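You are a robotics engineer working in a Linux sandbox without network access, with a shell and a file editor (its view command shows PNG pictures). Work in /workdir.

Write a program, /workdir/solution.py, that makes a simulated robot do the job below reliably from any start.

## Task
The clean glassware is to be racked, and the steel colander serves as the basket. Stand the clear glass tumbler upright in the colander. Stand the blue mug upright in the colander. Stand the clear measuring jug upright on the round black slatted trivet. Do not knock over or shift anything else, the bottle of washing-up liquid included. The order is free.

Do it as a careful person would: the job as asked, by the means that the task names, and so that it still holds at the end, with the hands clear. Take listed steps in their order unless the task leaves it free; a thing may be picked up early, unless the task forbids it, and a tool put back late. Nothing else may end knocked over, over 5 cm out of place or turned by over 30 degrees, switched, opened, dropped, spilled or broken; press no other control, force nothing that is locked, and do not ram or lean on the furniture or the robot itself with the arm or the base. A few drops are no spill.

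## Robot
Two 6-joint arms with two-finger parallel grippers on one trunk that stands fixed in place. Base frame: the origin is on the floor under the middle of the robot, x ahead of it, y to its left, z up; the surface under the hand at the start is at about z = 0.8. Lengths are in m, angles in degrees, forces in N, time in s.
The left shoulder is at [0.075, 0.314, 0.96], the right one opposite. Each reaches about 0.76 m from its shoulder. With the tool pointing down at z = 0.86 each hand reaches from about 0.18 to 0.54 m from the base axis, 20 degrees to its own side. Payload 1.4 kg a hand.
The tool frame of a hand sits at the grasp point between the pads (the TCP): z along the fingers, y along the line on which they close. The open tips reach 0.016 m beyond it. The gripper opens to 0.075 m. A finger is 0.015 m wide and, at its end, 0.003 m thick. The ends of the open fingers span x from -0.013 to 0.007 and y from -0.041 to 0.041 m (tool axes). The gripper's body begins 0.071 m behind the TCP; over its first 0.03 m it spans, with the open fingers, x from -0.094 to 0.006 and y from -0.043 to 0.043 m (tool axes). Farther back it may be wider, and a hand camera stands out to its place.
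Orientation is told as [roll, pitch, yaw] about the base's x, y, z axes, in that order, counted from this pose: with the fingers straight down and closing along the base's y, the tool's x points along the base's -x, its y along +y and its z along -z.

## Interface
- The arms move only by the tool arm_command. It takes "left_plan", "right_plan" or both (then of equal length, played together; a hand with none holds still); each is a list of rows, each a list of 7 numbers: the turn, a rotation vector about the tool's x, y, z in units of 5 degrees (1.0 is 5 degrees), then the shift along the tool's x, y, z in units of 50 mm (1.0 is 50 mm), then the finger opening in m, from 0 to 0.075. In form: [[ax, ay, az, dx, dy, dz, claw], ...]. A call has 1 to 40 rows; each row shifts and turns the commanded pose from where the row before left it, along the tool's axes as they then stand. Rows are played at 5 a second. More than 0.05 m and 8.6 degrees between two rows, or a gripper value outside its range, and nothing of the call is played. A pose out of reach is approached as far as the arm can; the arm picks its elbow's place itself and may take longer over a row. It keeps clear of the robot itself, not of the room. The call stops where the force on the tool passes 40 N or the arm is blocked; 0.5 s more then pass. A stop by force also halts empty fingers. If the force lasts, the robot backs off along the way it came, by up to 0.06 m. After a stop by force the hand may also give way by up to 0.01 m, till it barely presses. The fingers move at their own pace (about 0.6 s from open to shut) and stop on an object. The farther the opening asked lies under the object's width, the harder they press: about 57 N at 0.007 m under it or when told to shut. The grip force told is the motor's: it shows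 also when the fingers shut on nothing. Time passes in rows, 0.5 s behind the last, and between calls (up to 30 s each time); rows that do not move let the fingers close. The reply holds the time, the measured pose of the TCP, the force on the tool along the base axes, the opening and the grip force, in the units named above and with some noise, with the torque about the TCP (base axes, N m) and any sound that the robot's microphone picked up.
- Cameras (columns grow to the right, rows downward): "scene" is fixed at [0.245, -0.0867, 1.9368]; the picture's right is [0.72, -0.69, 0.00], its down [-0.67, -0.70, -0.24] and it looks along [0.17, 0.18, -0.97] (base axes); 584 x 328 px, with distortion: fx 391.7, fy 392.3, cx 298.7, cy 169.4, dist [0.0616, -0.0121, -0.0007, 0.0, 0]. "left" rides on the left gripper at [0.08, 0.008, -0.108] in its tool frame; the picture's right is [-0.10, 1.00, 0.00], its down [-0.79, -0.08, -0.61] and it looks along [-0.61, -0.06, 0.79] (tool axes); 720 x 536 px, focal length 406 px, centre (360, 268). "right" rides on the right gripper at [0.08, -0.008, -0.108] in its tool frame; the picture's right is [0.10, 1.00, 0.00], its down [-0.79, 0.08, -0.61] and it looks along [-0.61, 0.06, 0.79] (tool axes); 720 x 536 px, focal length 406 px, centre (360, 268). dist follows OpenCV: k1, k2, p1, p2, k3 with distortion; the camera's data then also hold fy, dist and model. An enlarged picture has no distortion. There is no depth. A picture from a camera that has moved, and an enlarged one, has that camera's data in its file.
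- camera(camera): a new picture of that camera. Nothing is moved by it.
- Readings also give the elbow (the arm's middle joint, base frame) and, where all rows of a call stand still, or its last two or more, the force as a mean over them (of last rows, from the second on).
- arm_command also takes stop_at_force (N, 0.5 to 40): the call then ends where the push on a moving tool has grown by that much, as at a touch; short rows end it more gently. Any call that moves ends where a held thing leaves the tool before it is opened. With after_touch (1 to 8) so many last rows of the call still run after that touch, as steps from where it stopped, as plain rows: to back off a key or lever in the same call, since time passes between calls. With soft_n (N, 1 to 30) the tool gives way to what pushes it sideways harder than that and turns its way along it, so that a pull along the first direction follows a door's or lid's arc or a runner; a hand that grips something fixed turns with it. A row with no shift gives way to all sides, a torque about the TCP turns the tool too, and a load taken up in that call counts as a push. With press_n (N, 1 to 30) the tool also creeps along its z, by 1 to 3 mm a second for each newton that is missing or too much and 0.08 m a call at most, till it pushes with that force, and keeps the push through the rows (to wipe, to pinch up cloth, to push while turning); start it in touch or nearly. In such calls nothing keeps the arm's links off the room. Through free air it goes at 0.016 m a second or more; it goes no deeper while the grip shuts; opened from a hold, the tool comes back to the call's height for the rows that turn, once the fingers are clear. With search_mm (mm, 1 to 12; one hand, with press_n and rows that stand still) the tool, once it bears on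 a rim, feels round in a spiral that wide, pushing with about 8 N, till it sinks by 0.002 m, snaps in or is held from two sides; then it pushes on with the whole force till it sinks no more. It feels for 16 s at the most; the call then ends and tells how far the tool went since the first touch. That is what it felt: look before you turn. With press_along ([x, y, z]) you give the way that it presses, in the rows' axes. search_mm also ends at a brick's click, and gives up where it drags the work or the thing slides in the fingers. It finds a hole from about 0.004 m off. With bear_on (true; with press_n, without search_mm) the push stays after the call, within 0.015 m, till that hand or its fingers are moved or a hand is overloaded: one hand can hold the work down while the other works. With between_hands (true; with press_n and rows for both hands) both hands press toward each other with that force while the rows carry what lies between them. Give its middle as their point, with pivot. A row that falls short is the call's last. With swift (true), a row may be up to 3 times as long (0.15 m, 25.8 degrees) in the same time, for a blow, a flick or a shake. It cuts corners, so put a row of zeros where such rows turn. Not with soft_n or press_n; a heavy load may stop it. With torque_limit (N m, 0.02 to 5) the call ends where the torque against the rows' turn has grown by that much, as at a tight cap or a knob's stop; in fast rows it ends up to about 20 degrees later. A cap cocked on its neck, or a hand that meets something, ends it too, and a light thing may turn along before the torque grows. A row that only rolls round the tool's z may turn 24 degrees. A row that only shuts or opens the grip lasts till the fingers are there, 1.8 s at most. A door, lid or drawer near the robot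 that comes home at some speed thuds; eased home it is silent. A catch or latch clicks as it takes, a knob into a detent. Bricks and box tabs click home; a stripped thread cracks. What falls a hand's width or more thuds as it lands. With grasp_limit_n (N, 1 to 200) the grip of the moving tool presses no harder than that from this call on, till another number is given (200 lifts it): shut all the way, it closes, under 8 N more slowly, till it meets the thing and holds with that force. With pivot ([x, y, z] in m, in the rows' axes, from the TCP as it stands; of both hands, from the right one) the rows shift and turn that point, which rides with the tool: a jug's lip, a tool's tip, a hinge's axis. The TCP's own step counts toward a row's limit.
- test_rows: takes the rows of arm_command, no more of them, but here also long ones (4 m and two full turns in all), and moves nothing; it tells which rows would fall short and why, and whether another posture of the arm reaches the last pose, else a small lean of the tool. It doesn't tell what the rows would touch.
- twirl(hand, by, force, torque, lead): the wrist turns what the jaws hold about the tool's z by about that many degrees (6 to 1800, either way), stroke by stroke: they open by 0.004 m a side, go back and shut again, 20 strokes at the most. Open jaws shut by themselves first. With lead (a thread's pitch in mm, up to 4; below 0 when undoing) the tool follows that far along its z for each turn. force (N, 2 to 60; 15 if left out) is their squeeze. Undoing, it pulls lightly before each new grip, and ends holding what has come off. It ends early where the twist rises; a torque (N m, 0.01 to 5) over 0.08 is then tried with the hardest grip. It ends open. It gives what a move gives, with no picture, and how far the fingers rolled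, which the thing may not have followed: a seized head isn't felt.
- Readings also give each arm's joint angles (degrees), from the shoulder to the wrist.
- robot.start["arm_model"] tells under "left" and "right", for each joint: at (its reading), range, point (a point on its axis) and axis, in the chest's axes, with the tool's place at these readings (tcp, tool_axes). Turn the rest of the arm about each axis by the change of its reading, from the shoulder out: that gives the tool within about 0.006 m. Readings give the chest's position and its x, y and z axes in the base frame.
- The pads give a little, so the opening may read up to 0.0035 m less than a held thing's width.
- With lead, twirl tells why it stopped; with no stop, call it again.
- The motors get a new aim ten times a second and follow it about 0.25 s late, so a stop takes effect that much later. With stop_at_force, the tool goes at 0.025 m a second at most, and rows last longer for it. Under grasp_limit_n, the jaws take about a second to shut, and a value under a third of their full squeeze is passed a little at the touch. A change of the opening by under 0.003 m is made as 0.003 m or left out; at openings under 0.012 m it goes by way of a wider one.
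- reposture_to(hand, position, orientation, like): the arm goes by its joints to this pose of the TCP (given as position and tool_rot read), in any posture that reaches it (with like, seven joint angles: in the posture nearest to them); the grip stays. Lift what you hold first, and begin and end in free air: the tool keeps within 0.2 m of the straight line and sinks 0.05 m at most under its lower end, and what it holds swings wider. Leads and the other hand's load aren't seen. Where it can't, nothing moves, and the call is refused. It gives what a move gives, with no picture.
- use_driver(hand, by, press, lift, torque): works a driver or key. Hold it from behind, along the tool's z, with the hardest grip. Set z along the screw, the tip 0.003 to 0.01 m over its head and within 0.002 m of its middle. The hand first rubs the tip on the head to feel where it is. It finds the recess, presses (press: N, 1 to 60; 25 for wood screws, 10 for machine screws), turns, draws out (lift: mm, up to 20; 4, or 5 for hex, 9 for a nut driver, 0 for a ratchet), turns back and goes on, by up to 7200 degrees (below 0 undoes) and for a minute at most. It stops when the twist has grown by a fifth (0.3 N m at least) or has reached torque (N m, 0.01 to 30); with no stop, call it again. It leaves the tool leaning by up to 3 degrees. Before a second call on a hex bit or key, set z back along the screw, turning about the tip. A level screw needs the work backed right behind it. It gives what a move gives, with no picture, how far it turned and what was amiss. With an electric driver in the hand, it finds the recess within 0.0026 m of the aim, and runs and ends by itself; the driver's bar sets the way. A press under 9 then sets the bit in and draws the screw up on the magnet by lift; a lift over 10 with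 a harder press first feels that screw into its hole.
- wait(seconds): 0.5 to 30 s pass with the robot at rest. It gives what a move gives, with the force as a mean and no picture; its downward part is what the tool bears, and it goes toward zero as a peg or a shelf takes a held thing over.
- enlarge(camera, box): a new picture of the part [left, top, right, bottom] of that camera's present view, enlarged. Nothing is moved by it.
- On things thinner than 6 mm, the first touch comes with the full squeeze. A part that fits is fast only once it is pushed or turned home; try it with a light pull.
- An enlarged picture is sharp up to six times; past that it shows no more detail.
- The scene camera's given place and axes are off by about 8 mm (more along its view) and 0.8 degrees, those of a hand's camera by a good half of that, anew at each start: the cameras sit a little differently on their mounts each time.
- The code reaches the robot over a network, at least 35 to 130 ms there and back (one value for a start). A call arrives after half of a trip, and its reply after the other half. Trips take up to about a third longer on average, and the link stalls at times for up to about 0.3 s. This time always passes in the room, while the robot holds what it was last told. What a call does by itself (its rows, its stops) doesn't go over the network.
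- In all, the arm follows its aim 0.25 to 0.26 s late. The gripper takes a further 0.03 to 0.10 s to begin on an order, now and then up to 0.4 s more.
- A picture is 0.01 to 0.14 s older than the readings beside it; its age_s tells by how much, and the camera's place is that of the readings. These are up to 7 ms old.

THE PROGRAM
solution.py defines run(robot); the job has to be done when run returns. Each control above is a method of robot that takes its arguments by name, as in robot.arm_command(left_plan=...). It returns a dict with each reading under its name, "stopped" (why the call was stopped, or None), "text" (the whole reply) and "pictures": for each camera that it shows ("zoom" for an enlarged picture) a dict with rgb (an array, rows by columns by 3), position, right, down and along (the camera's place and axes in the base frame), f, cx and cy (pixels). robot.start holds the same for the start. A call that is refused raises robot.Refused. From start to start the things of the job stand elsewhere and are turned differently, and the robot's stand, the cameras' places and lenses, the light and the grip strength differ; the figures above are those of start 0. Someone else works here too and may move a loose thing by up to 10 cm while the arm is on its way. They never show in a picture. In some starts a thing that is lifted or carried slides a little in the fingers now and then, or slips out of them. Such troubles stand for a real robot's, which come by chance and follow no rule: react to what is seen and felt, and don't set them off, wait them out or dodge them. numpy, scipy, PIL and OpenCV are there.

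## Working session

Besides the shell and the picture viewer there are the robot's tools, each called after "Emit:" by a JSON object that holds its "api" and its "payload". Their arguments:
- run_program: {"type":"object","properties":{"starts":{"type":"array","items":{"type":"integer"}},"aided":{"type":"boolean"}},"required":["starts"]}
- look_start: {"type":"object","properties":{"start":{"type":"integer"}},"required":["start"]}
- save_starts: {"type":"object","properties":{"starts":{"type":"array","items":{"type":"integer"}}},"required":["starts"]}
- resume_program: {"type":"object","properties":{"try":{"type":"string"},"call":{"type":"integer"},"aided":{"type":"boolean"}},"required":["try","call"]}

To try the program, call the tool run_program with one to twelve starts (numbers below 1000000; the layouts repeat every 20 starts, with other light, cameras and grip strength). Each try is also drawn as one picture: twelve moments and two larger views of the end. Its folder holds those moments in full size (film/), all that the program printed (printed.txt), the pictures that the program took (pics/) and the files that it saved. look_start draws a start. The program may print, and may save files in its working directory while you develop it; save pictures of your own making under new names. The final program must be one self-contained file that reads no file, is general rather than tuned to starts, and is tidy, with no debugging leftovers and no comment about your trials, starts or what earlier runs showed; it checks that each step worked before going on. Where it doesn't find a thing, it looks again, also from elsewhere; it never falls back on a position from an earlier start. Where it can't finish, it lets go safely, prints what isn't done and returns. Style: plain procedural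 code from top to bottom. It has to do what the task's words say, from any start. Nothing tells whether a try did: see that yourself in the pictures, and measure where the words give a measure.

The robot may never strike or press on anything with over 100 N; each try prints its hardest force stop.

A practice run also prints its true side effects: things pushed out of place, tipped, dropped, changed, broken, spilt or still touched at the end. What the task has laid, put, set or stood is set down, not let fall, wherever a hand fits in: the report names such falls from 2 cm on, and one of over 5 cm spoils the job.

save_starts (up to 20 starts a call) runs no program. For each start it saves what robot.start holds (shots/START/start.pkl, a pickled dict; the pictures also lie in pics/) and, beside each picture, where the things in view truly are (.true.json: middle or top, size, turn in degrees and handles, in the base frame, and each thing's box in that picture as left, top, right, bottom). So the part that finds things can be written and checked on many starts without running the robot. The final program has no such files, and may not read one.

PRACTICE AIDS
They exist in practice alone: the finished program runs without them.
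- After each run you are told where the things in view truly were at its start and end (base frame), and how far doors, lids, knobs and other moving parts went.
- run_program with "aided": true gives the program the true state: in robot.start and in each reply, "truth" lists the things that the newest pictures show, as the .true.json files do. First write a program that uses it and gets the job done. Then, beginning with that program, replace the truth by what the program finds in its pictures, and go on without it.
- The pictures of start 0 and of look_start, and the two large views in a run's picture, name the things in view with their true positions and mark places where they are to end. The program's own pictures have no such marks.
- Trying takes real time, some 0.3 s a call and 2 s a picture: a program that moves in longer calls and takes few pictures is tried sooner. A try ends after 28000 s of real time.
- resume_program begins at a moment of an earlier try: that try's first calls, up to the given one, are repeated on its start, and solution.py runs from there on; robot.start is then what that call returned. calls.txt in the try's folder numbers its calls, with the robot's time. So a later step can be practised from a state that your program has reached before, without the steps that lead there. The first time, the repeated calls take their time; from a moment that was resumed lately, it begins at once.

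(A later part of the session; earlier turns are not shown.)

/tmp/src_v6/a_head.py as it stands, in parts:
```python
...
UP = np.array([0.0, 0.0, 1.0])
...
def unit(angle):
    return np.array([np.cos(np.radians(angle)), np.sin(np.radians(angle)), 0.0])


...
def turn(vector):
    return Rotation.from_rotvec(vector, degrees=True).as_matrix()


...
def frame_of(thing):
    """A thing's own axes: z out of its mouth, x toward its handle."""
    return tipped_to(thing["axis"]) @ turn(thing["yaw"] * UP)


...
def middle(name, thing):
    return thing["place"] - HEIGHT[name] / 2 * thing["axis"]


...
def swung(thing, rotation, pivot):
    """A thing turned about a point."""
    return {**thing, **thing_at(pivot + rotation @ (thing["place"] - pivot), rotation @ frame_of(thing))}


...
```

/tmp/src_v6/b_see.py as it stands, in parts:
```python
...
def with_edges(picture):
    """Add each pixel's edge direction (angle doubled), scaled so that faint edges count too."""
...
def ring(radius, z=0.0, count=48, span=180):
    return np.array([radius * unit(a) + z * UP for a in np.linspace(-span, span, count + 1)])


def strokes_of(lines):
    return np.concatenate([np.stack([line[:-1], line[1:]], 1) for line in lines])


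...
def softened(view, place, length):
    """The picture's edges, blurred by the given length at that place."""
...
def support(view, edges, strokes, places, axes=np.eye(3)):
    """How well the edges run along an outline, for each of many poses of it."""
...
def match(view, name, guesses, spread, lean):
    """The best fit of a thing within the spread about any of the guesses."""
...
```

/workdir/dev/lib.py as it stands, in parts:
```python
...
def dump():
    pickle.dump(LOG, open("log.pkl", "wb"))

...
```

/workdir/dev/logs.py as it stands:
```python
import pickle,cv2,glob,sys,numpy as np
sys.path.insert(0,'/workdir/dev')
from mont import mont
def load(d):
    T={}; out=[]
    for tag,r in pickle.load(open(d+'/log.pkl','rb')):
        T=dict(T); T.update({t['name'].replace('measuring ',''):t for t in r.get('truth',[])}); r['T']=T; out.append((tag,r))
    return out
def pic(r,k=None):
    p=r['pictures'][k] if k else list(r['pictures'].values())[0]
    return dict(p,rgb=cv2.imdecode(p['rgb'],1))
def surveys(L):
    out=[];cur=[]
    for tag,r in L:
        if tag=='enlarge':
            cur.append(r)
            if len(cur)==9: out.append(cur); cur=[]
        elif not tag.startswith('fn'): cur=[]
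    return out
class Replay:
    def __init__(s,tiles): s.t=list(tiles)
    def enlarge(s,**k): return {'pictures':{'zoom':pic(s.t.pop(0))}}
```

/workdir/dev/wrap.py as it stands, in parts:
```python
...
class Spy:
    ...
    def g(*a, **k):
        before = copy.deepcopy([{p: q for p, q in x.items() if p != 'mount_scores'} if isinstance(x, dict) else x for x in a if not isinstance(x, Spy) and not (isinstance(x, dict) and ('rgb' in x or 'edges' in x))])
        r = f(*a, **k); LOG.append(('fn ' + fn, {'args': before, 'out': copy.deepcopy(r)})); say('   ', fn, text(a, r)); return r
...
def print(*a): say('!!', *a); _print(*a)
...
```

View /workdir/runs/038_start170/film.png

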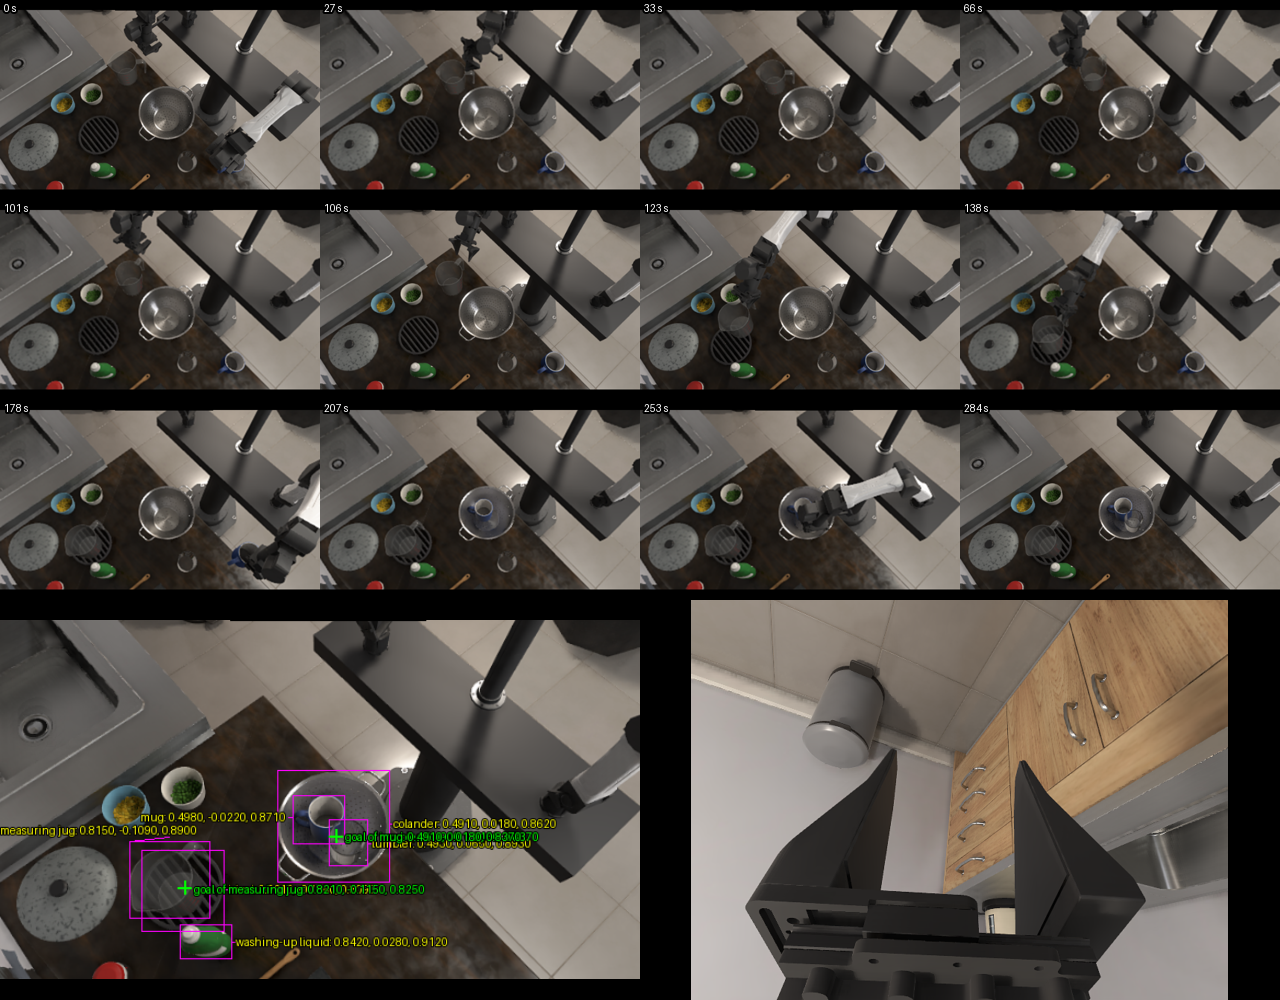

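```bash
cd /workdir && ls runs/038_start170 runs/038_start170/pics | head -100; cut -c1-260 runs/038_start170/calls.txt | sed -n 1,110p
```

```text
runs/038_start170:
calls.txt
film
film.png
pics
printed.txt
solution.py

runs/038_start170/pics:
000_left.json
000_left.png
000_right.json
000_right.png
000_scene.json
000_scene.png
004_zoom.json
004_zoom.png
005_zoom.json
005_zoom.png
006_zoom.json
006_zoom.png
007_zoom.json
007_zoom.png
008_zoom.json
008_zoom.png
009_zoom.json
009_zoom.png
010_zoom.json
010_zoom.png
011_zoom.json
011_zoom.png
012_zoom.json
012_zoom.png
015_right.json
015_right.png
018_scene.json
018_scene.png
019_zoom.json
019_zoom.png
020_scene.json
020_scene.png
021_zoom.json
021_zoom.png
022_scene.json
022_scene.png
023_zoom.json
023_zoom.png
025_zoom.json
025_zoom.png
026_zoom.json
026_zoom.png
027_zoom.json
027_zoom.png
029_zoom.json
029_zoom.png
030_zoom.json
030_zoom.png
031_zoom.json
031_zoom.png
032_zoom.json
032_zoom.png
033_zoom.json
033_zoom.png
034_zoom.json
034_zoom.png
037_right.json
037_right.png
039_right.json
039_right.png
046_right.json
046_right.png
061_zoom.json
061_zoom.png
062_zoom.json
062_zoom.png
063_zoom.json
063_zoom.png
064_zoom.json
064_zoom.png
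065_zoom.json
065_zoom.png
066_zoom.json
066_zoom.png
067_zoom.json
067_zoom.png
068_zoom.json
068_zoom.png
069_zoom.json
069_zoom.png
072_right.json
072_right.png
074_scene.json
074_scene.png
075_zoom.json
075_zoom.png
076_scene.json
076_scene.png
077_zoom.json
077_zoom.png
078_scene.json
1 3.9 s arm_command
2 9.2 s arm_command
3 9.3 s enlarge
4 9.5 s enlarge
5 9.6 s enlarge
6 9.8 s enlarge
7 10.0 s enlarge
8 10.1 s enlarge
9 10.3 s enlarge
10 10.5 s enlarge
11 10.6 s enlarge
12 21.4 s arm_command
13 21.5 s camera
14 26.6 s arm_command
15 26.7 s camera
16 26.8 s enlarge
17 27.3 s camera
18 27.4 s enlarge
19 27.8 s camera
20 27.9 s enlarge
21 32.4 s arm_command
22 32.5 s enlarge
23 32.6 s enlarge
24 32.8 s enlarge
25 32.9 s enlarge
26 33.1 s enlarge
27 33.4 s enlarge
28 33.6 s enlarge
29 33.7 s enlarge
30 33.9 s enlarge
31 52.8 s arm_command
32 52.9 s camera
33 55.6 s arm_command
34 55.7 s camera
35 59.1 s arm_command
36 61.7 s arm_command
37 63.3 s arm_command
38 66.4 s arm_command
39 66.5 s camera
40 68.2 s arm_command
41 69.9 s arm_command
42 71.3 s arm_command
43 72.5 s arm_command
44 73.8 s arm_command
45 74.8 s arm_command
46 75.8 s arm_command
47 77.2 s arm_command
48 78.3 s arm_command
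49 80.3 s arm_command
50 84.4 s arm_command
51 84.5 s enlarge
52 84.7 s enlarge
53 84.9 s enlarge
54 85.0 s enlarge
55 85.2 s enlarge
56 85.3 s enlarge
57 85.5 s enlarge
58 85.7 s enlarge
59 85.8 s enlarge
60 100.5 s arm_command
61 100.7 s camera
62 104.9 s arm_command
63 105.0 s camera
64 105.2 s enlarge
65 105.7 s camera
66 105.8 s enlarge
67 106.2 s camera
68 106.3 s enlarge
69 108.4 s arm_command
70 109.5 s arm_command
71 110.8 s arm_command
72 112.5 s arm_command
73 112.8 s camera
74 112.9 s enlarge
75 116.9 s arm_command
76 117.0 s camera
77 117.1 s enlarge
78 122.7 s arm_command
79 122.8 s camera
80 123.0 s enlarge
81 123.4 s camera
82 123.6 s enlarge
83 126.0 s arm_command
84 128.2 s arm_command
85 130.4 s arm_command
86 132.7 s arm_command
87 134.9 s arm_command
88 137.1 s arm_command
89 138.2 s arm_command
90 139.2 s arm_command
91 141.4 s arm_command
92 147.7 s arm_command
93 147.8 s enlarge
94 148.0 s enlarge
95 148.1 s enlarge
96 148.3 s enlarge
97 148.4 s enlarge
98 148.6 s enlarge
99 148.7 s enlarge
100 148.9 s enlarge
101 149.1 s enlarge
102 159.2 s arm_command
103 159.3 s camera
104 166.7 s arm_command
105 166.8 s camera
106 169.0 s arm_command
107 169.1 s camera
108 171.6 s arm_command
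109 174.7 s arm_command
110 177.9 s arm_command
```

```bash
cd /workdir && ls runs/038_start170/pics/*.png | sed -n 48,70p; ls runs/038_start170/film; cat dev/views.py; cat dev/jugs.py; cat dev/tr.sh; cat build.sh
```

```text
runs/038_start170/pics/085_scene.png
runs/038_start170/pics/086_zoom.png
runs/038_start170/pics/088_scene.png
runs/038_start170/pics/089_zoom.png
runs/038_start170/pics/091_scene.png
runs/038_start170/pics/092_zoom.png
runs/038_start170/pics/093_scene.png
runs/038_start170/pics/094_zoom.png
runs/038_start170/pics/108_zoom.png
runs/038_start170/pics/109_zoom.png
runs/038_start170/pics/110_zoom.png
runs/038_start170/pics/111_zoom.png
runs/038_start170/pics/112_zoom.png
runs/038_start170/pics/113_zoom.png
runs/038_start170/pics/114_zoom.png
runs/038_start170/pics/115_zoom.png
runs/038_start170/pics/116_zoom.png
runs/038_start170/pics/119_left.png
runs/038_start170/pics/121_left.png
runs/038_start170/pics/124_left.png
runs/038_start170/pics/128_left.png
runs/038_start170/pics/131_scene.png
runs/038_start170/pics/132_zoom.png
00_0s.png
01_27s.png
02_33s.png
03_66s.png
04_101s.png
05_106s.png
06_123s.png
07_138s.png
08_178s.png
09_207s.png
10_253s.png
11_284s.png
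# views.py run first count: hand pictures with the fitted outline
import sys,glob,os; sys.path.insert(0,'/workdir/dev')
from logs import *
exec(''.join(open('/workdir/src/'+n).read() for n in ('a_head.py','b_see.py','c_arm.py','d_find.py')))
L=load('/workdir/runs/'+sys.argv[1]); n=-1; ims=[]; v=None
for t,r in L:
    if not t.startswith('fn'): n+=1
    if n<int(sys.argv[2]): continue
    if t=='camera' and 'scene' not in r['pictures']:
        if len(ims)==int(sys.argv[3]): break
        v=pic(r); ims.append(v['rgb'].copy()); cv2.putText(ims[-1],str(n),(5,25),0,.9,(255,255,0),2)
    if t=='fn sight' and v:
        arm,name=r['args'][:2]; f=swung(r['out'],arm['skew'],arm['place'])
        w=calibrated(dict(arm,held=None,mount_scores=np.zeros(len(MISMOUNTS))),v)
        for a,b in project(w,f['place']+outline_from(w,name,f)@frame_of(f).T).astype(int): cv2.line(ims[-1],tuple(a),tuple(b),(255,255,0),1)
mont(ims,'/tmp/f.png',3,0.6,0.65)
import sys,glob,os; sys.path.insert(0,'/workdir/dev')
from logs import *
exec(''.join(open('/workdir/src/'+n).read() for n in ('a_head.py','b_see.py','c_arm.py')))
def tp(T,n): t=T[n]; return np.array(t['centre'])-{'mug':.019,'jug':.0145}.get(n,0)*unit(t['yaw'])
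for d in sorted(sum([glob.glob('/workdir/runs/'+a) for a in sys.argv[1:]],[])):
    if not os.path.exists(d+'/log.pkl'): continue
    L=[(t,r) for t,r in load(d) if t=='arm_command']
    if not L or 'jug' not in L[-1][1]['T']: continue
    seq=[r for t,r in L if 0.014<r['right_width']<0.03 and r['right_grip_force']>30]
    if not seq: continue
    s=[]
    for r in seq[:4]:
        T=r['T']; ax=tool_axes(r['right_tool_rot']); h=np.array(r['right_position']); o=tp(T,'jug')-h; hd=bearing(ax[:,2])
        s.append(f"h{(h[2]-.885)*1000:.0f} f{(T['jug']['foot_top_z'][0]-.8)*1000:.0f} t{T['jug']['tilt']} y{o@unit(hd+90)*1000:.0f} hd{hd:.0f}")
    e=tp(seq[-1]['T'],'jug')-tp(seq[-1]['T'],'trivet')
    print(d[14:].replace('start',''),' | '.join(s),f"| end {e@unit(hd)*1000:.0f},{e@unit(hd+90)*1000:.0f}",list(seq[0]['pictures']))
#!/bin/sh
# compact trace: tr.sh run from to
awk -v a=$2 -v b=$3 '/^[0-9]/{n=$1} n>=a&&n<=b' /workdir/runs/$1/trace.txt | sed 's/  */ /g; s/\[ /[/g; s/ \]/]/g; s/\b0\././g; s/slant .0@0 //' | awk '{if($1=="sight"){p=$0;next} if(p!=""&&$1!="look_at")print p; p=""; print}' | cut -c1-${4:-170}
#!/bin/sh
cd /workdir; cat src/[a-e]_*.py > solution.py
[ "$1" = dev ] && cat dev/wrap.py >> solution.py
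python3 -c "import ast;ast.parse(open('/workdir/solution.py').read())"
```

```bash
cd /workdir && ls runs/038_start170/pics/*.png | sed -n 40,56p; python3 - <<'E'
import cv2,numpy as np,glob
fs=['079_zoom','083_zoom','086_zoom','089_zoom','092_zoom','094_zoom']
fs=sorted(f for f in glob.glob('runs/038_start170/pics/0[789]*_zoom.png'))[-7:]
print(fs)
ims=[]
for f in fs[1:]:
    im=cv2.imread(f); im=cv2.resize(im,(520,520)); im=(255*(im/255.)**0.6).astype(np.uint8)
    cv2.putText(im,f[-12:-4],(5,25),0,.8,(0,255,255),2); ims.append(im)
cv2.imwrite('/tmp/f.png',np.vstack([np.hstack(ims[:3]),np.hstack(ims[3:])]))
E
```

```text
runs/038_start170/pics/069_zoom.png
runs/038_start170/pics/072_right.png
runs/038_start170/pics/074_scene.png
runs/038_start170/pics/075_zoom.png
runs/038_start170/pics/076_scene.png
runs/038_start170/pics/077_zoom.png
runs/038_start170/pics/078_scene.png
runs/038_start170/pics/079_zoom.png
runs/038_start170/pics/085_scene.png
runs/038_start170/pics/086_zoom.png
runs/038_start170/pics/088_scene.png
runs/038_start170/pics/089_zoom.png
runs/038_start170/pics/091_scene.png
runs/038_start170/pics/092_zoom.png
runs/038_start170/pics/093_scene.png
runs/038_start170/pics/094_zoom.png
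runs/038_start170/pics/108_zoom.png
['runs/038_start170/pics/075_zoom.png', 'runs/038_start170/pics/077_zoom.png', 'runs/038_start170/pics/079_zoom.png', 'runs/038_start170/pics/086_zoom.png', 'runs/038_start170/pics/089_zoom.png', 'runs/038_start170/pics/092_zoom.png', 'runs/038_start170/pics/094_zoom.png']
```

View /tmp/f.png

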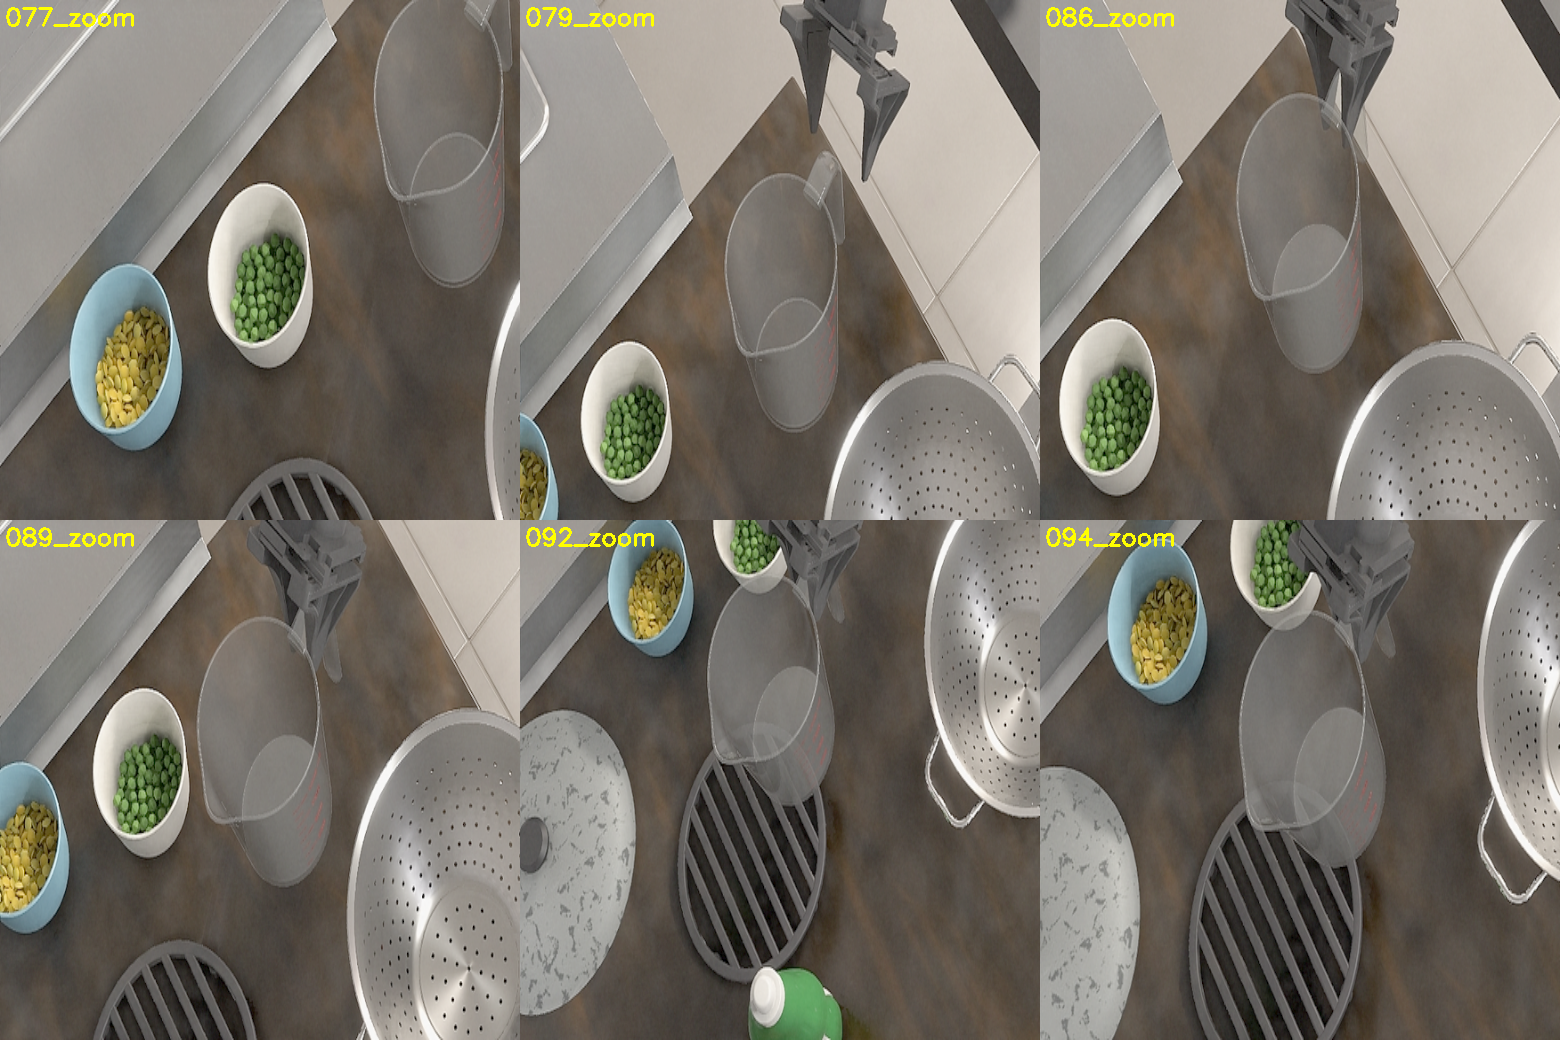

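```bash
cd /workdir && cat > solution.py <<'E'
def run(robot):
    r = robot.camera(camera="scene")
    s = robot.start
    print({k: s[k] for k in s if k.startswith('right')})
    print({k: r[k] for k in r if k.startswith('right')})
    for t in r.get("truth", []) if isinstance(r.get("truth"), list) else [r.get("truth")]:
        if 'jug' in str(t)[:60] or 'trivet' in str(t)[:60]: print(str(t)[:900])
E
cat dev/wrap.py | head -70
```

```text
# ================================================================ development wrapper
import pickle, sys, time, copy, traceback
LOG, TR, OUT = [], {}, []
np.set_printoptions(precision=3, suppress=True, linewidth=200)
def say(*a): OUT.append(' '.join(str(x) for x in a))
def tname(n): return 'measuring jug' if n == 'jug' else n
def tplace(n):
    t = TR.get(tname(n))
    if not t: return np.full(3, np.nan)
    return np.array(t['centre']) - {'mug': 0.019, 'jug': 0.0145}.get(n, 0) * unit(t['yaw']) + HEIGHT[n] / 2 * UP
def tline():
    return ' '.join(f"{n[:3]}{tplace(n)}t{TR[tname(n)]['tilt']}" for n in CUR if tname(n) in TR)
CUR = []
class Spy:
    def __init__(s, robot):
        s.r = robot; s.Refused = robot.Refused; s.start = robot.start; s.n = 0; s.note('start', {}, robot.start)
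    def note(s, name, k, r):
        TR.update({t['name']: t for t in r.get('truth', [])})
        keep = dict(r); keep['pictures'] = {c: dict(p, rgb=cv2.imencode('.png', p['rgb'], [cv2.IMWRITE_PNG_COMPRESSION, 1])[1]) for c, p in r.get('pictures', {}).items()}
        LOG.append((name, keep))
    def __getattr__(s, name):
        def call(**k):
            r = getattr(s.r, name)(**k); s.n += 1; s.note(name, k, r)
            if name == 'arm_command':
                h = 'left' if 'left_plan' in k else 'right'
                f = sys._getframe(1)
                while f.f_code.co_name in ('go', 'travel', 'play'): f = f.f_back
                g = sys._getframe(1).f_locals.get('planned', {}).get('aim', [np.zeros(3)])[0]
                say(f"{s.n} t{r['time_s']:.0f} {f.f_code.co_name} {h[0]}{len(k[h+'_plan'])}", np.array(r[h + '_position']), 'e', np.round((r[h + '_position'] - g) * 1000).astype(int), np.round(r[h + '_tool_rot']).astype(int), 'F', np.round(r[h + '_force']).astype(int), 'w', r[h + '_width'], tline(), r['stopped'] or '', *[f'{a}: {b}' for a, b in r.items() if 'sound' in a or 'hear' in a or 'reach' in a])
            return r
        return call
def spy(fn, text):
    f = globals()[fn]
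    def g(*a, **k):
        before = copy.deepcopy([{p: q for p, q in x.items() if p != 'mount_scores'} if isinstance(x, dict) else x for x in a if not isinstance(x, Spy) and not (isinstance(x, dict) and ('rgb' in x or 'edges' in x))])
        r = f(*a, **k); LOG.append(('fn ' + fn, {'args': before, 'out': copy.deepcopy(r)})); say('   ', fn, text(a, r)); return r
    globals()[fn] = g
def fit_text(n, r): return f"{n} {r['place']} err {np.round((r['place'] - tplace(n)) * 1000)} slant {slant(r['axis']):.1f}@{bearing(r['axis']):.0f} yaw {r['yaw']:.0f} s {r['score']:.2f}"
spy('sight', lambda a, r: fit_text(a[2], r))
spy('look_at', lambda a, r: fit_text(a[2], r) + f" skew {slant(a[1]['skew'][:, 2]):.1f}@{bearing(a[1]['skew'][:, 2]):.0f}")
spy('survey', lambda a, r: ' | '.join(f"{n[:3]} {t['place']} {t['score']:.2f}" + (f" TIP{slant(t['axis']):.0f}@{bearing(t['axis']):.0f}" if slant(t['axis']) > 1 else '') + (f" y{t['yaw']:.0f}" if n in ('mug', 'jug') else '') for n, t in r.items()))
spy('moved_by', lambda a, r: f"{a[1]} {r}")
_work, _run = work_on, run
def work_on(robot, arms, name, *a):
    CUR[:] = [name] + (['mug'] if name == 'tumbler' else []); say('== work', name); return _work(robot, arms, name, *a)
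spy('check_hold', lambda a, r: f"{a[1]['held']} slid {r[0]*1000:.0f} swung {r[1]:.0f} depth {a[1]['hold'][0] @ a[1]['hold'][1][:, 2] * 1000:.0f}")
_print = print
def print(*a): say('!!', *a); _print(*a)
def run(robot):
    s = Spy(robot)
    try:
        _run(s)
    except BaseException:
        say(traceback.format_exc()); raise
    finally:
        if 'mug' in TR:
            CUR[:] = HOME
            print('END', ' '.join(f"{n} off {apart(tplace(n), tplace(HOME[n])):.3f} z {tplace(n)[2]-HEIGHT[n]:.3f} tilt {TR[tname(n)]['tilt']};" for n in HOME if tname(n) in TR), f"m-t {apart(tplace('mug'), tplace('tumbler')):.3f}")
        open('trace.txt', 'w').write('\n'.join(OUT) + '\n')
        pickle.dump(LOG, open('log.pkl', 'wb'))
_cal = calibrated
def calibrated(arm, picture):
    v = _cal(arm, picture); m = tuple(np.round(MISMOUNTS[arm['mount_scores'].argmax()] * 1000).astype(int).tolist())
    if np.linalg.norm(np.subtract(m, TR.get('m' + arm['hand'], (99, 0, 0)))) > 2.5: say('    mount', arm['hand'], m); TR['m' + arm['hand']] = m
    return v
```

Emit:
{"api": "resume_program", "payload": {"try": "038_start170", "call": 75, "aided": true}}

```text
start 170: the program ran to its end; ended at 117 s after 1 calls; force stops 0; side effects: jug is still touched; picture: runs/039_start170/film.png
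truly, at the start (base frame, m): tumbler middle [0.56, 0.225, 0.846], turned -42.0 degrees; colander middle [0.491, 0.018, 0.862], turned 7.0 degrees; mug middle [0.435, 0.349, 0.847], turned -9.0 degrees; measuring jug middle [0.475, -0.277, 0.872], turned 146.0 degrees; trivet middle [0.77, -0.13, 0.809], turned -90.0 degrees; washing-up liquid middle [0.842, 0.028, 0.912], turned 145.0 degrees; cup of peas middle [0.68, -0.29, 0.838], turned -90.0 degrees; top counter unit drawer middle [0.61, 0.555, 0.684], slid to 0.0 (shut 0.0, open 0.475)
truly, at the end (base frame, m): tumbler middle [0.56, 0.225, 0.846], turned -42.0 degrees; colander middle [0.491, 0.018, 0.862], turned 7.0 degrees; mug middle [0.435, 0.349, 0.847], turned -9.0 degrees; measuring jug middle [0.563, -0.195, 0.888], turned -166.0 degrees; trivet middle [0.77, -0.13, 0.809], turned -90.0 degrees; washing-up liquid middle [0.842, 0.028, 0.912], turned 145.0 degrees; cup of peas middle [0.68, -0.29, 0.838], turned -90.0 degrees; cup of sweetcorn middle [0.805, -0.335, 0.838], turned -90.0 degrees
truly, parts that move: top counter unit drawer slides from 0 (shut) to 475 (open) mm: 0 at the start, 0 to 0 on the way, 0 at the end
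{'right_position': [0.5161, -0.2111, 0.9206], 'right_tool_rot': [1.8, -40.6, 11.8], 'right_force': [-5.1, -1.3, -2.7], 'right_moment': [0.01, 0.08, 0.06], 'right_width': 0.0207, 'right_grip_force': 52.8, 'right_joint angles': [10.1, 18.2, 0.0, 103.8, 17.5, 87.1, -1.3], 'right_elbow': [0.161, -0.282, 1.2111], "right joints allow a turn about the tool's z of": [120.0, -120.0]}
{}
{'name': 'measuring jug', 'centre': [0.563, -0.195, 0.888], 'size': [0.173, 0.12, 0.145], 'yaw': -166.0, 'tilt': 3, 'foot_top_z': [0.81, 0.966], 'handles': [[0.486, -0.214, 0.9]]}
{'name': 'trivet', 'centre': [0.77, -0.13, 0.809], 'size': [0.18, 0.18, 0.018], 'yaw': -90.0, 'tilt': 0, 'foot_top_z': [0.8, 0.818]}
```

Emit:
{"api": "resume_program", "payload": {"try": "038_start170", "call": 78, "aided": true}}

```text
start 170: the program ran to its end; ended at 123 s after 1 calls; force stops 0; side effects: trivet was pushed out of place; jug is still touched; picture: runs/040_start170/film.png
truly, at the start (base frame, m): tumbler middle [0.56, 0.225, 0.846], turned -42.0 degrees; colander middle [0.491, 0.018, 0.862], turned 7.0 degrees; mug middle [0.435, 0.349, 0.847], turned -9.0 degrees; measuring jug middle [0.475, -0.277, 0.872], turned 146.0 degrees; trivet middle [0.77, -0.13, 0.809], turned -90.0 degrees; washing-up liquid middle [0.842, 0.028, 0.912], turned 145.0 degrees; cup of peas middle [0.68, -0.29, 0.838], turned -90.0 degrees; top counter unit drawer middle [0.61, 0.555, 0.684], slid to 0.0 (shut 0.0, open 0.475)
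truly, at the end (base frame, m): tumbler middle [0.56, 0.225, 0.846], turned -42.0 degrees; colander middle [0.491, 0.018, 0.862], turned 7.0 degrees; mug middle [0.435, 0.349, 0.847], turned -9.0 degrees; measuring jug middle [0.712, -0.141, 0.904], turned -166.0 degrees; trivet middle [0.837, -0.111, 0.809], turned -87.0 degrees; washing-up liquid middle [0.842, 0.028, 0.912], turned 145.0 degrees; cup of peas middle [0.68, -0.29, 0.838], turned -90.0 degrees; cup of sweetcorn middle [0.805, -0.335, 0.838], turned -90.0 degrees; wooden spatula middle [0.86, 0.15, 0.806], turned -2.0 degrees; dial middle [1.03, -0.05, 0.848], turned to 0.0 degrees (shut 0.0, open 355.0); pot lid middle [1.015, -0.28, 0.824], turned -90.0 degrees; kitchen timer middle [1.03, -0.05, 0.817], turned -90.0 degrees
truly, parts that move: top counter unit drawer slides from 0 (shut) to 475 (open) mm: 0 at the start, 0 to 0 on the way, 0 at the end; dial turns from 0 (shut) to 355 (open) degrees: 0 at the start, 0 to 0 on the way, 0 at the end
{'right_position': [0.6698, -0.1571, 0.9352], 'right_tool_rot': [0.6, -42.7, 12.6], 'right_force': [7.1, 1.5, 2.0], 'right_moment': [-0.05, 0.26, 0.04], 'right_width': 0.0207, 'right_grip_force': 52.8, 'right_joint angles': [13.1, 59.7, 0.0, 33.0, 44.5, 89.7, 0.3], 'right_elbow': [0.302, -0.244, 1.0931], "right joints allow a turn about the tool's z of": [120.0, -120.0]}
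{}
{'name': 'measuring jug', 'centre': [0.714, -0.141, 0.907], 'size': [0.173, 0.12, 0.145], 'yaw': -166.0, 'tilt': 6, 'foot_top_z': [0.826, 0.989], 'handles': [[0.637, -0.16, 0.922]]}
{'name': 'trivet', 'centre': [0.837, -0.111, 0.809], 'size': [0.18, 0.18, 0.018], 'yaw': -87.0, 'tilt': 0, 'foot_top_z': [0.8, 0.818]}
```

```bash
cd /workdir && ./build.sh && cat dev/logs.py && ls -d runs/03[0-3]_* && cat > dev/jugz.py <<'E'
import sys,glob,os; sys.path.insert(0,'/workdir/dev')
from logs import *
exec(''.join(open('/workdir/src/'+n).read() for n in ('a_head.py','b_see.py','c_arm.py','d_find.py')))
np.set_printoptions(precision=0,suppress=True)
def tp(T):
    t=T['jug']; return np.array(t['centre'])-.0145*unit(t['yaw'])
for d in sorted(sum([glob.glob('/workdir/runs/'+a) for a in sys.argv[1:]],[])):
    if not os.path.exists(d+'/log.pkl'): continue
    L=load(d); z=None; out=[]; base=None
    for t,r in L:
        if t=='enlarge': z=r
        if t=='arm_command': a=r
        if (t=='fn moved_by' and r['args'][0]=='jug') or (t=='fn check_hold' and r['args'][0]['part']=='handle'):
            T=z['T']; c=tp(T); g={'place':c+.0725*UP,'axis':UP,'yaw':T['jug']['yaw']}
            v=with_edges(pic(z))
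            gs=[swung(g,turn(s*unit(g['yaw']+90)),c) for s in range(-12,13,4)]
            f=match(v,'jug',gs,(.029,.029,.025),2.0)
            e=(middle('jug',f)-c)*1000
            if t=='fn moved_by': base=e; out.append(f"|| base {e} s{f['score']:.2f}")
            else:
                h=np.array(a['right_position']); o=c-h
                out.append(f"{e-base} foot{(c[2]-.8725)*1000:.0f} o{-o@unit(g['yaw'])*1000:.0f},{o[2]*1000:.0f}")
    print(d[14:],' '.join(out))
E
python3 dev/jugz.py '033_*' '032_*' '031_*'
```

```text
import pickle,cv2,glob,sys,numpy as np
sys.path.insert(0,'/workdir/dev')
from mont import mont
def load(d):
    T={}; out=[]
    for tag,r in pickle.load(open(d+'/log.pkl','rb')):
        T=dict(T); T.update({t['name'].replace('measuring ',''):t for t in r.get('truth',[])}); r['T']=T; out.append((tag,r))
    return out
def pic(r,k=None):
    p=r['pictures'][k] if k else list(r['pictures'].values())[0]
    return dict(p,rgb=cv2.imdecode(p['rgb'],1))
def surveys(L):
    out=[];cur=[]
    for tag,r in L:
        if tag=='enlarge':
            cur.append(r)
            if len(cur)==9: out.append(cur); cur=[]
        elif not tag.startswith('fn'): cur=[]
    return out
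class Replay:
    def __init__(s,tiles): s.t=list(tiles)
    def enlarge(s,**k): return {'pictures':{'zoom':pic(s.t.pop(0))}}
runs/030_start125
runs/031_start125
runs/032_start130
runs/032_start131
runs/032_start132
runs/032_start133
runs/032_start134
runs/032_start135
runs/032_start136
runs/032_start137
runs/032_start138
runs/032_start139
runs/033_start142
runs/033_start144
runs/033_start147
runs/033_start148
runs/033_start153
runs/033_start159
031_start125 
032_start130 || base [-1.  4. 10.] s1.25 [ -0.  -0. -24.] foot162 o80,7
032_start131 || base [-7. 12. -8.] s1.27 [-8.  0. 15.] foot134 o91,-21
032_start132 || base [-2.  1. -9.] s1.12 [ 4. -4. -8.] foot152 o89,-8
032_start133 || base [-11.   7.   5.] s0.81
032_start134 || base [12. -1.  4.] s1.17 [-3.  2. 10.] foot147 o82,-12
032_start135 || base [ 1. -6. 18.] s1.06 [-3. -3. -3.] foot140 o93,-16
032_start136 || base [-25.  16.  17.] s1.39 [-3. -5. -4.] foot139 o91,-15
032_start137 || base [ 6. 17.  3.] s1.40 [-2.  0. -4.] foot123 o81,-36
032_start138 || base [  1. -14.   3.] s1.30 [-8. 11. 18.] foot132 o90,-24
032_start139 || base [-6.  1. 14.] s1.37 [-4. -0. -8.] foot145 o92,-17
033_start142 || base [-6.  2. -4.] s1.04 [-1.  2.  3.] foot28 o85,-20 [ 1.  0. -3.] foot44 o85,-16 [-1. -0. -0.] foot54 o81,-20
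033_start144 || base [ 5. -9. 26.] s1.41 [ -4.  -3. -21.] foot29 o87,-19 [ -3.  -4. -22.] foot41 o88,-19 [-6. -2. -5.] foot49 o89,-19
033_start147 || base [-9. 20. 18.] s1.44 [ 1. -0. -3.] foot38 o88,-18 [-2. -1. -3.] foot47 o91,-16 [-5. -2. -0.] foot53 o91,-18
033_start148 || base [  1.   1. -16.] s1.04 [2. 2. 3.] foot27 o86,-27 [ 2.  8. 23.] foot43 o88,-19 [-1.  7. 25.] foot54 o87,-20
033_start153 || base [-5. -8. 19.] s1.52 [-0.  0. -4.] foot34 o90,-21 [-3. -1. -7.] foot141 o92,-28 [-5. -3. -3.] foot159 o96,-4
033_start159 || base [-11.   8.  16.] s0.92 [ -2.   1. -14.] foot35 o87,-23 [-0. -0.  1.] foot47 o87,-21 [-4. -6. 22.] foot62 o88,-19 || base [-11.   8.  18.] s0.94 [ -3.   1. -20.] foot33 o86,-23 [-0. -1. -4.] foot48 o86,-21 [-3. -6. 19.] foot62 o87,-20
```

```bash
cd /workdir && cat > solution.py <<'E'
import pickle
def run(robot):
    r = robot.camera(camera="right")
    q = robot.camera(camera="scene")
    s = robot.start
    print(s['right_position'], s['right_tool_rot'])
    for t in q.get("truth", []):
        if 'jug' in str(t)[:60]: print(str(t)[:900])
    pickle.dump((s, r, q), open('m.pkl', 'wb'))
E
```

```text
(no output)
```

Emit:
{"api": "resume_program", "payload": {"try": "038_start170", "call": 75, "aided": true}}

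```text
start 170: the program ran to its end; ended at 117 s after 2 calls; force stops 0; side effects: jug is still touched; picture: runs/041_start170/film.png
truly, at the start (base frame, m): tumbler middle [0.56, 0.225, 0.846], turned -42.0 degrees; colander middle [0.491, 0.018, 0.862], turned 7.0 degrees; mug middle [0.435, 0.349, 0.847], turned -9.0 degrees; measuring jug middle [0.475, -0.277, 0.872], turned 146.0 degrees; trivet middle [0.77, -0.13, 0.809], turned -90.0 degrees; washing-up liquid middle [0.842, 0.028, 0.912], turned 145.0 degrees; cup of peas middle [0.68, -0.29, 0.838], turned -90.0 degrees; top counter unit drawer middle [0.61, 0.555, 0.684], slid to 0.0 (shut 0.0, open 0.475)
truly, at the end (base frame, m): tumbler middle [0.56, 0.225, 0.846], turned -42.0 degrees; colander middle [0.491, 0.018, 0.862], turned 7.0 degrees; mug middle [0.435, 0.349, 0.847], turned -9.0 degrees; measuring jug middle [0.56, -0.196, 0.883], turned -167.0 degrees; trivet middle [0.77, -0.13, 0.809], turned -90.0 degrees; washing-up liquid middle [0.842, 0.028, 0.912], turned 145.0 degrees; cup of peas middle [0.68, -0.29, 0.838], turned -90.0 degrees; cup of sweetcorn middle [0.805, -0.335, 0.838], turned -90.0 degrees
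truly, parts that move: top counter unit drawer slides from 0 (shut) to 475 (open) mm: 0 at the start, 0 to 0 on the way, 0 at the end
[0.5163, -0.211, 0.9211] [1.9, -40.5, 11.7]
{'name': 'measuring jug', 'centre': [0.56, -0.196, 0.883], 'size': [0.173, 0.12, 0.145], 'yaw': -167.0, 'tilt': 8, 'foot_top_z': [0.798, 0.967], 'handles': [[0.484, -0.214, 0.901]]}
```

Emit:
{"api": "resume_program", "payload": {"try": "038_start170", "call": 72, "aided": true}}

```text
start 170: the program ran to its end; ended at 113 s after 2 calls; force stops 0; side effects: jug is still touched; picture: runs/042_start170/film.png
truly, at the start (base frame, m): tumbler middle [0.56, 0.225, 0.846], turned -42.0 degrees; colander middle [0.491, 0.018, 0.862], turned 7.0 degrees; mug middle [0.435, 0.349, 0.847], turned -9.0 degrees; measuring jug middle [0.475, -0.277, 0.872], turned 146.0 degrees; trivet middle [0.77, -0.13, 0.809], turned -90.0 degrees; washing-up liquid middle [0.842, 0.028, 0.912], turned 145.0 degrees; cup of peas middle [0.68, -0.29, 0.838], turned -90.0 degrees; top counter unit drawer middle [0.61, 0.555, 0.684], slid to 0.0 (shut 0.0, open 0.475)
truly, at the end (base frame, m): tumbler middle [0.56, 0.225, 0.846], turned -42.0 degrees; colander middle [0.491, 0.018, 0.862], turned 7.0 degrees; mug middle [0.435, 0.349, 0.847], turned -9.0 degrees; measuring jug middle [0.456, -0.237, 0.876], turned -162.0 degrees; trivet middle [0.77, -0.13, 0.809], turned -90.0 degrees; washing-up liquid middle [0.842, 0.028, 0.912], turned 145.0 degrees; cup of peas middle [0.68, -0.29, 0.838], turned -90.0 degrees; cup of sweetcorn middle [0.805, -0.335, 0.838], turned -90.0 degrees
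truly, parts that move: top counter unit drawer slides from 0 (shut) to 475 (open) mm: 0 at the start, 0 to 0 on the way, 0 at the end
[0.4093, -0.2547, 0.9095] [1.5, -39.8, 16.5]
{'name': 'measuring jug', 'centre': [0.456, -0.237, 0.876], 'size': [0.173, 0.12, 0.145], 'yaw': -162.0, 'tilt': 4, 'foot_top_z': [0.798, 0.954], 'handles': [[0.381, -0.261, 0.889]]}
```

```bash
cd /workdir && ./build.sh && python3 - <<'E'
import cv2,numpy as np,pickle
ims=[]
for d in ('042','041'):
    s,r,q=pickle.load(open(f'runs/{d}_start170/m.pkl','rb'))
    ims.append((255*(r['pictures']['right']['rgb'][...,::-1]/255.)**0.7).astype(np.uint8))
cv2.imwrite('/tmp/f.png',np.hstack(ims))
E
```

```text
(no output)
```

View /tmp/f.png

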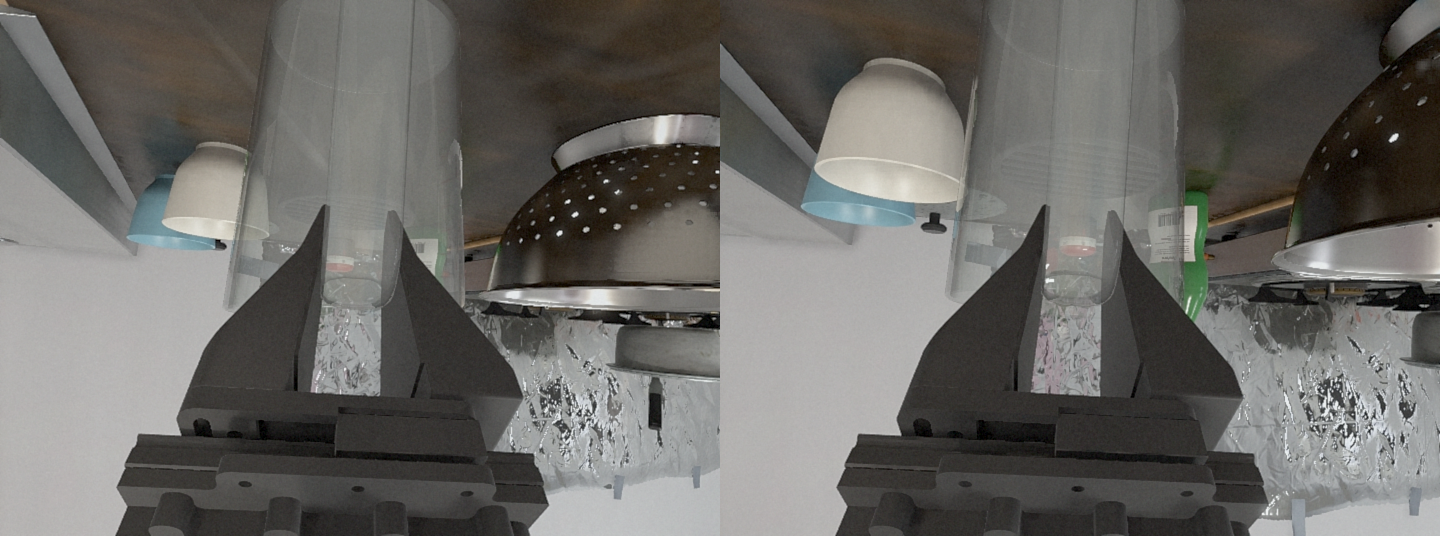

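```bash
cd /workdir && cat > dev/jugz.py <<'E'
import sys,glob,os,json; sys.path.insert(0,'/workdir/dev')
from logs import *
exec(''.join(open('/workdir/src/'+n).read() for n in ('a_head.py','b_see.py','c_arm.py','d_find.py')))
np.set_printoptions(precision=2,suppress=True,linewidth=200)
def tp(T):
    t=T['jug']; return np.array(t['centre'])-.0145*unit(t['yaw'])
S=[]
for d in sorted(sum([glob.glob('/workdir/runs/'+a) for a in sys.argv[1:]],[])):
    if not os.path.exists(d+'/log.pkl'): continue
    L=load(d); z=None
    for t,r in L:
        if t=='enlarge': z=r
        if t=='arm_command': a=r
        if (t=='fn moved_by' and r['args'][0]=='jug') or (t=='fn check_hold' and r['args'][0].get('part')=='handle'):
            T=z['T']; c=tp(T); g={'place':c+.0725*UP,'axis':UP,'yaw':T['jug']['yaw']}
            v=with_edges(pic(z))
            gs=[swung(g,turn(s*unit(g['yaw']+90)),c) for s in range(-32,13,4)]
            f=match(v,'jug',gs,(.029,.029,.025),2.0)
            S.append(dict(run=d[14:],tag=t,pic=pic(z),c=c,T=T['jug'],fit=f,hand=np.array(a['right_position']),rot=a['right_tool_rot'],arm=r['args'][0]))
pickle.dump(S,open('/tmp/jugs.pkl','wb'))
for s in S[::3]:
    v=with_edges(s['pic']); f=s['fit']; e=softened(v,f['place'],0.0002)
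    ray=v['position']-f['place']; p=f['place']+ray*((s['c'][2]+.0725-f['place'][2])/ray[2])
    print(s['run'],np.array([support(v,e,strokes_of([ring(r,0,60,135)]),p[None],frame_of(f))[0] for r in np.arange(.054,.0631,.0005)]))
E
python3 dev/jugz.py '033_*' '032_*' '02[3-5]_*'
```

```text
032_start130 [0.12 0.16 0.22 0.39 0.66 0.97 1.17 1.09 0.84 0.78 1.06 1.32 1.25 0.92 0.55 0.32 0.21 0.15 0.09]
032_start131 [0.07 0.08 0.13 0.3  0.6  0.89 0.97 0.81 0.67 0.83 1.17 1.27 1.02 0.59 0.24 0.08 0.04 0.04 0.06]
032_start133 [0.07 0.08 0.11 0.16 0.21 0.27 0.36 0.49 0.7  0.92 1.08 1.13 1.03 0.86 0.78 0.76 0.74 0.67 0.5 ]
032_start135 [0.1  0.16 0.22 0.31 0.49 0.74 0.97 1.04 0.88 0.66 0.72 1.05 1.29 1.26 0.98 0.61 0.32 0.16 0.1 ]
032_start136 [0.26 0.24 0.2  0.17 0.27 0.52 0.8  0.96 0.84 0.65 0.86 1.33 1.44 1.17 0.68 0.31 0.15 0.12 0.12]
032_start138 [0.09 0.12 0.17 0.23 0.28 0.35 0.44 0.65 0.96 1.25 1.44 1.41 1.21 0.95 0.8  0.82 0.81 0.69 0.53]
032_start139 [0.12 0.17 0.25 0.42 0.65 0.87 0.91 0.72 0.58 0.86 1.32 1.54 1.38 0.96 0.53 0.24 0.09 0.04 0.02]
033_start142 [0.   0.01 0.04 0.1  0.18 0.27 0.36 0.51 0.69 0.81 0.85 0.8  0.66 0.52 0.42 0.33 0.22 0.14 0.09]
033_start144 [0.33 0.31 0.27 0.26 0.34 0.53 0.71 0.81 0.95 1.26 1.52 1.4  1.06 0.82 0.73 0.61 0.38 0.19 0.09]
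033_start147 [ 0.18  0.18  0.19  0.26  0.45  0.72  0.99  1.12  1.02  0.83  0.98  1.45  1.72  1.59  1.11  0.58  0.21  0.04 -0.01]
033_start147 [0.07 0.05 0.03 0.05 0.14 0.32 0.52 0.64 0.59 0.51 0.63 0.93 1.12 1.   0.67 0.33 0.13 0.05 0.06]
033_start148 [0.05 0.07 0.18 0.39 0.69 0.93 1.02 0.84 0.67 0.95 1.33 1.43 1.19 0.77 0.4  0.17 0.07 0.02 0.01]
033_start153 [0.14 0.16 0.2  0.27 0.42 0.65 0.88 0.96 0.8  0.68 1.01 1.54 1.72 1.46 0.98 0.59 0.36 0.26 0.19]
033_start159 [0.04 0.09 0.14 0.21 0.31 0.42 0.53 0.67 0.87 1.09 1.26 1.3  1.18 0.97 0.82 0.77 0.73 0.65 0.5 ]
033_start159 [0.01 0.01 0.02 0.03 0.09 0.2  0.34 0.51 0.61 0.59 0.46 0.39 0.58 0.85 0.91 0.76 0.47 0.23 0.11]
033_start159 [0.09 0.09 0.09 0.09 0.11 0.16 0.25 0.36 0.5  0.69 0.87 0.94 0.91 0.8  0.71 0.68 0.64 0.53 0.37]
```

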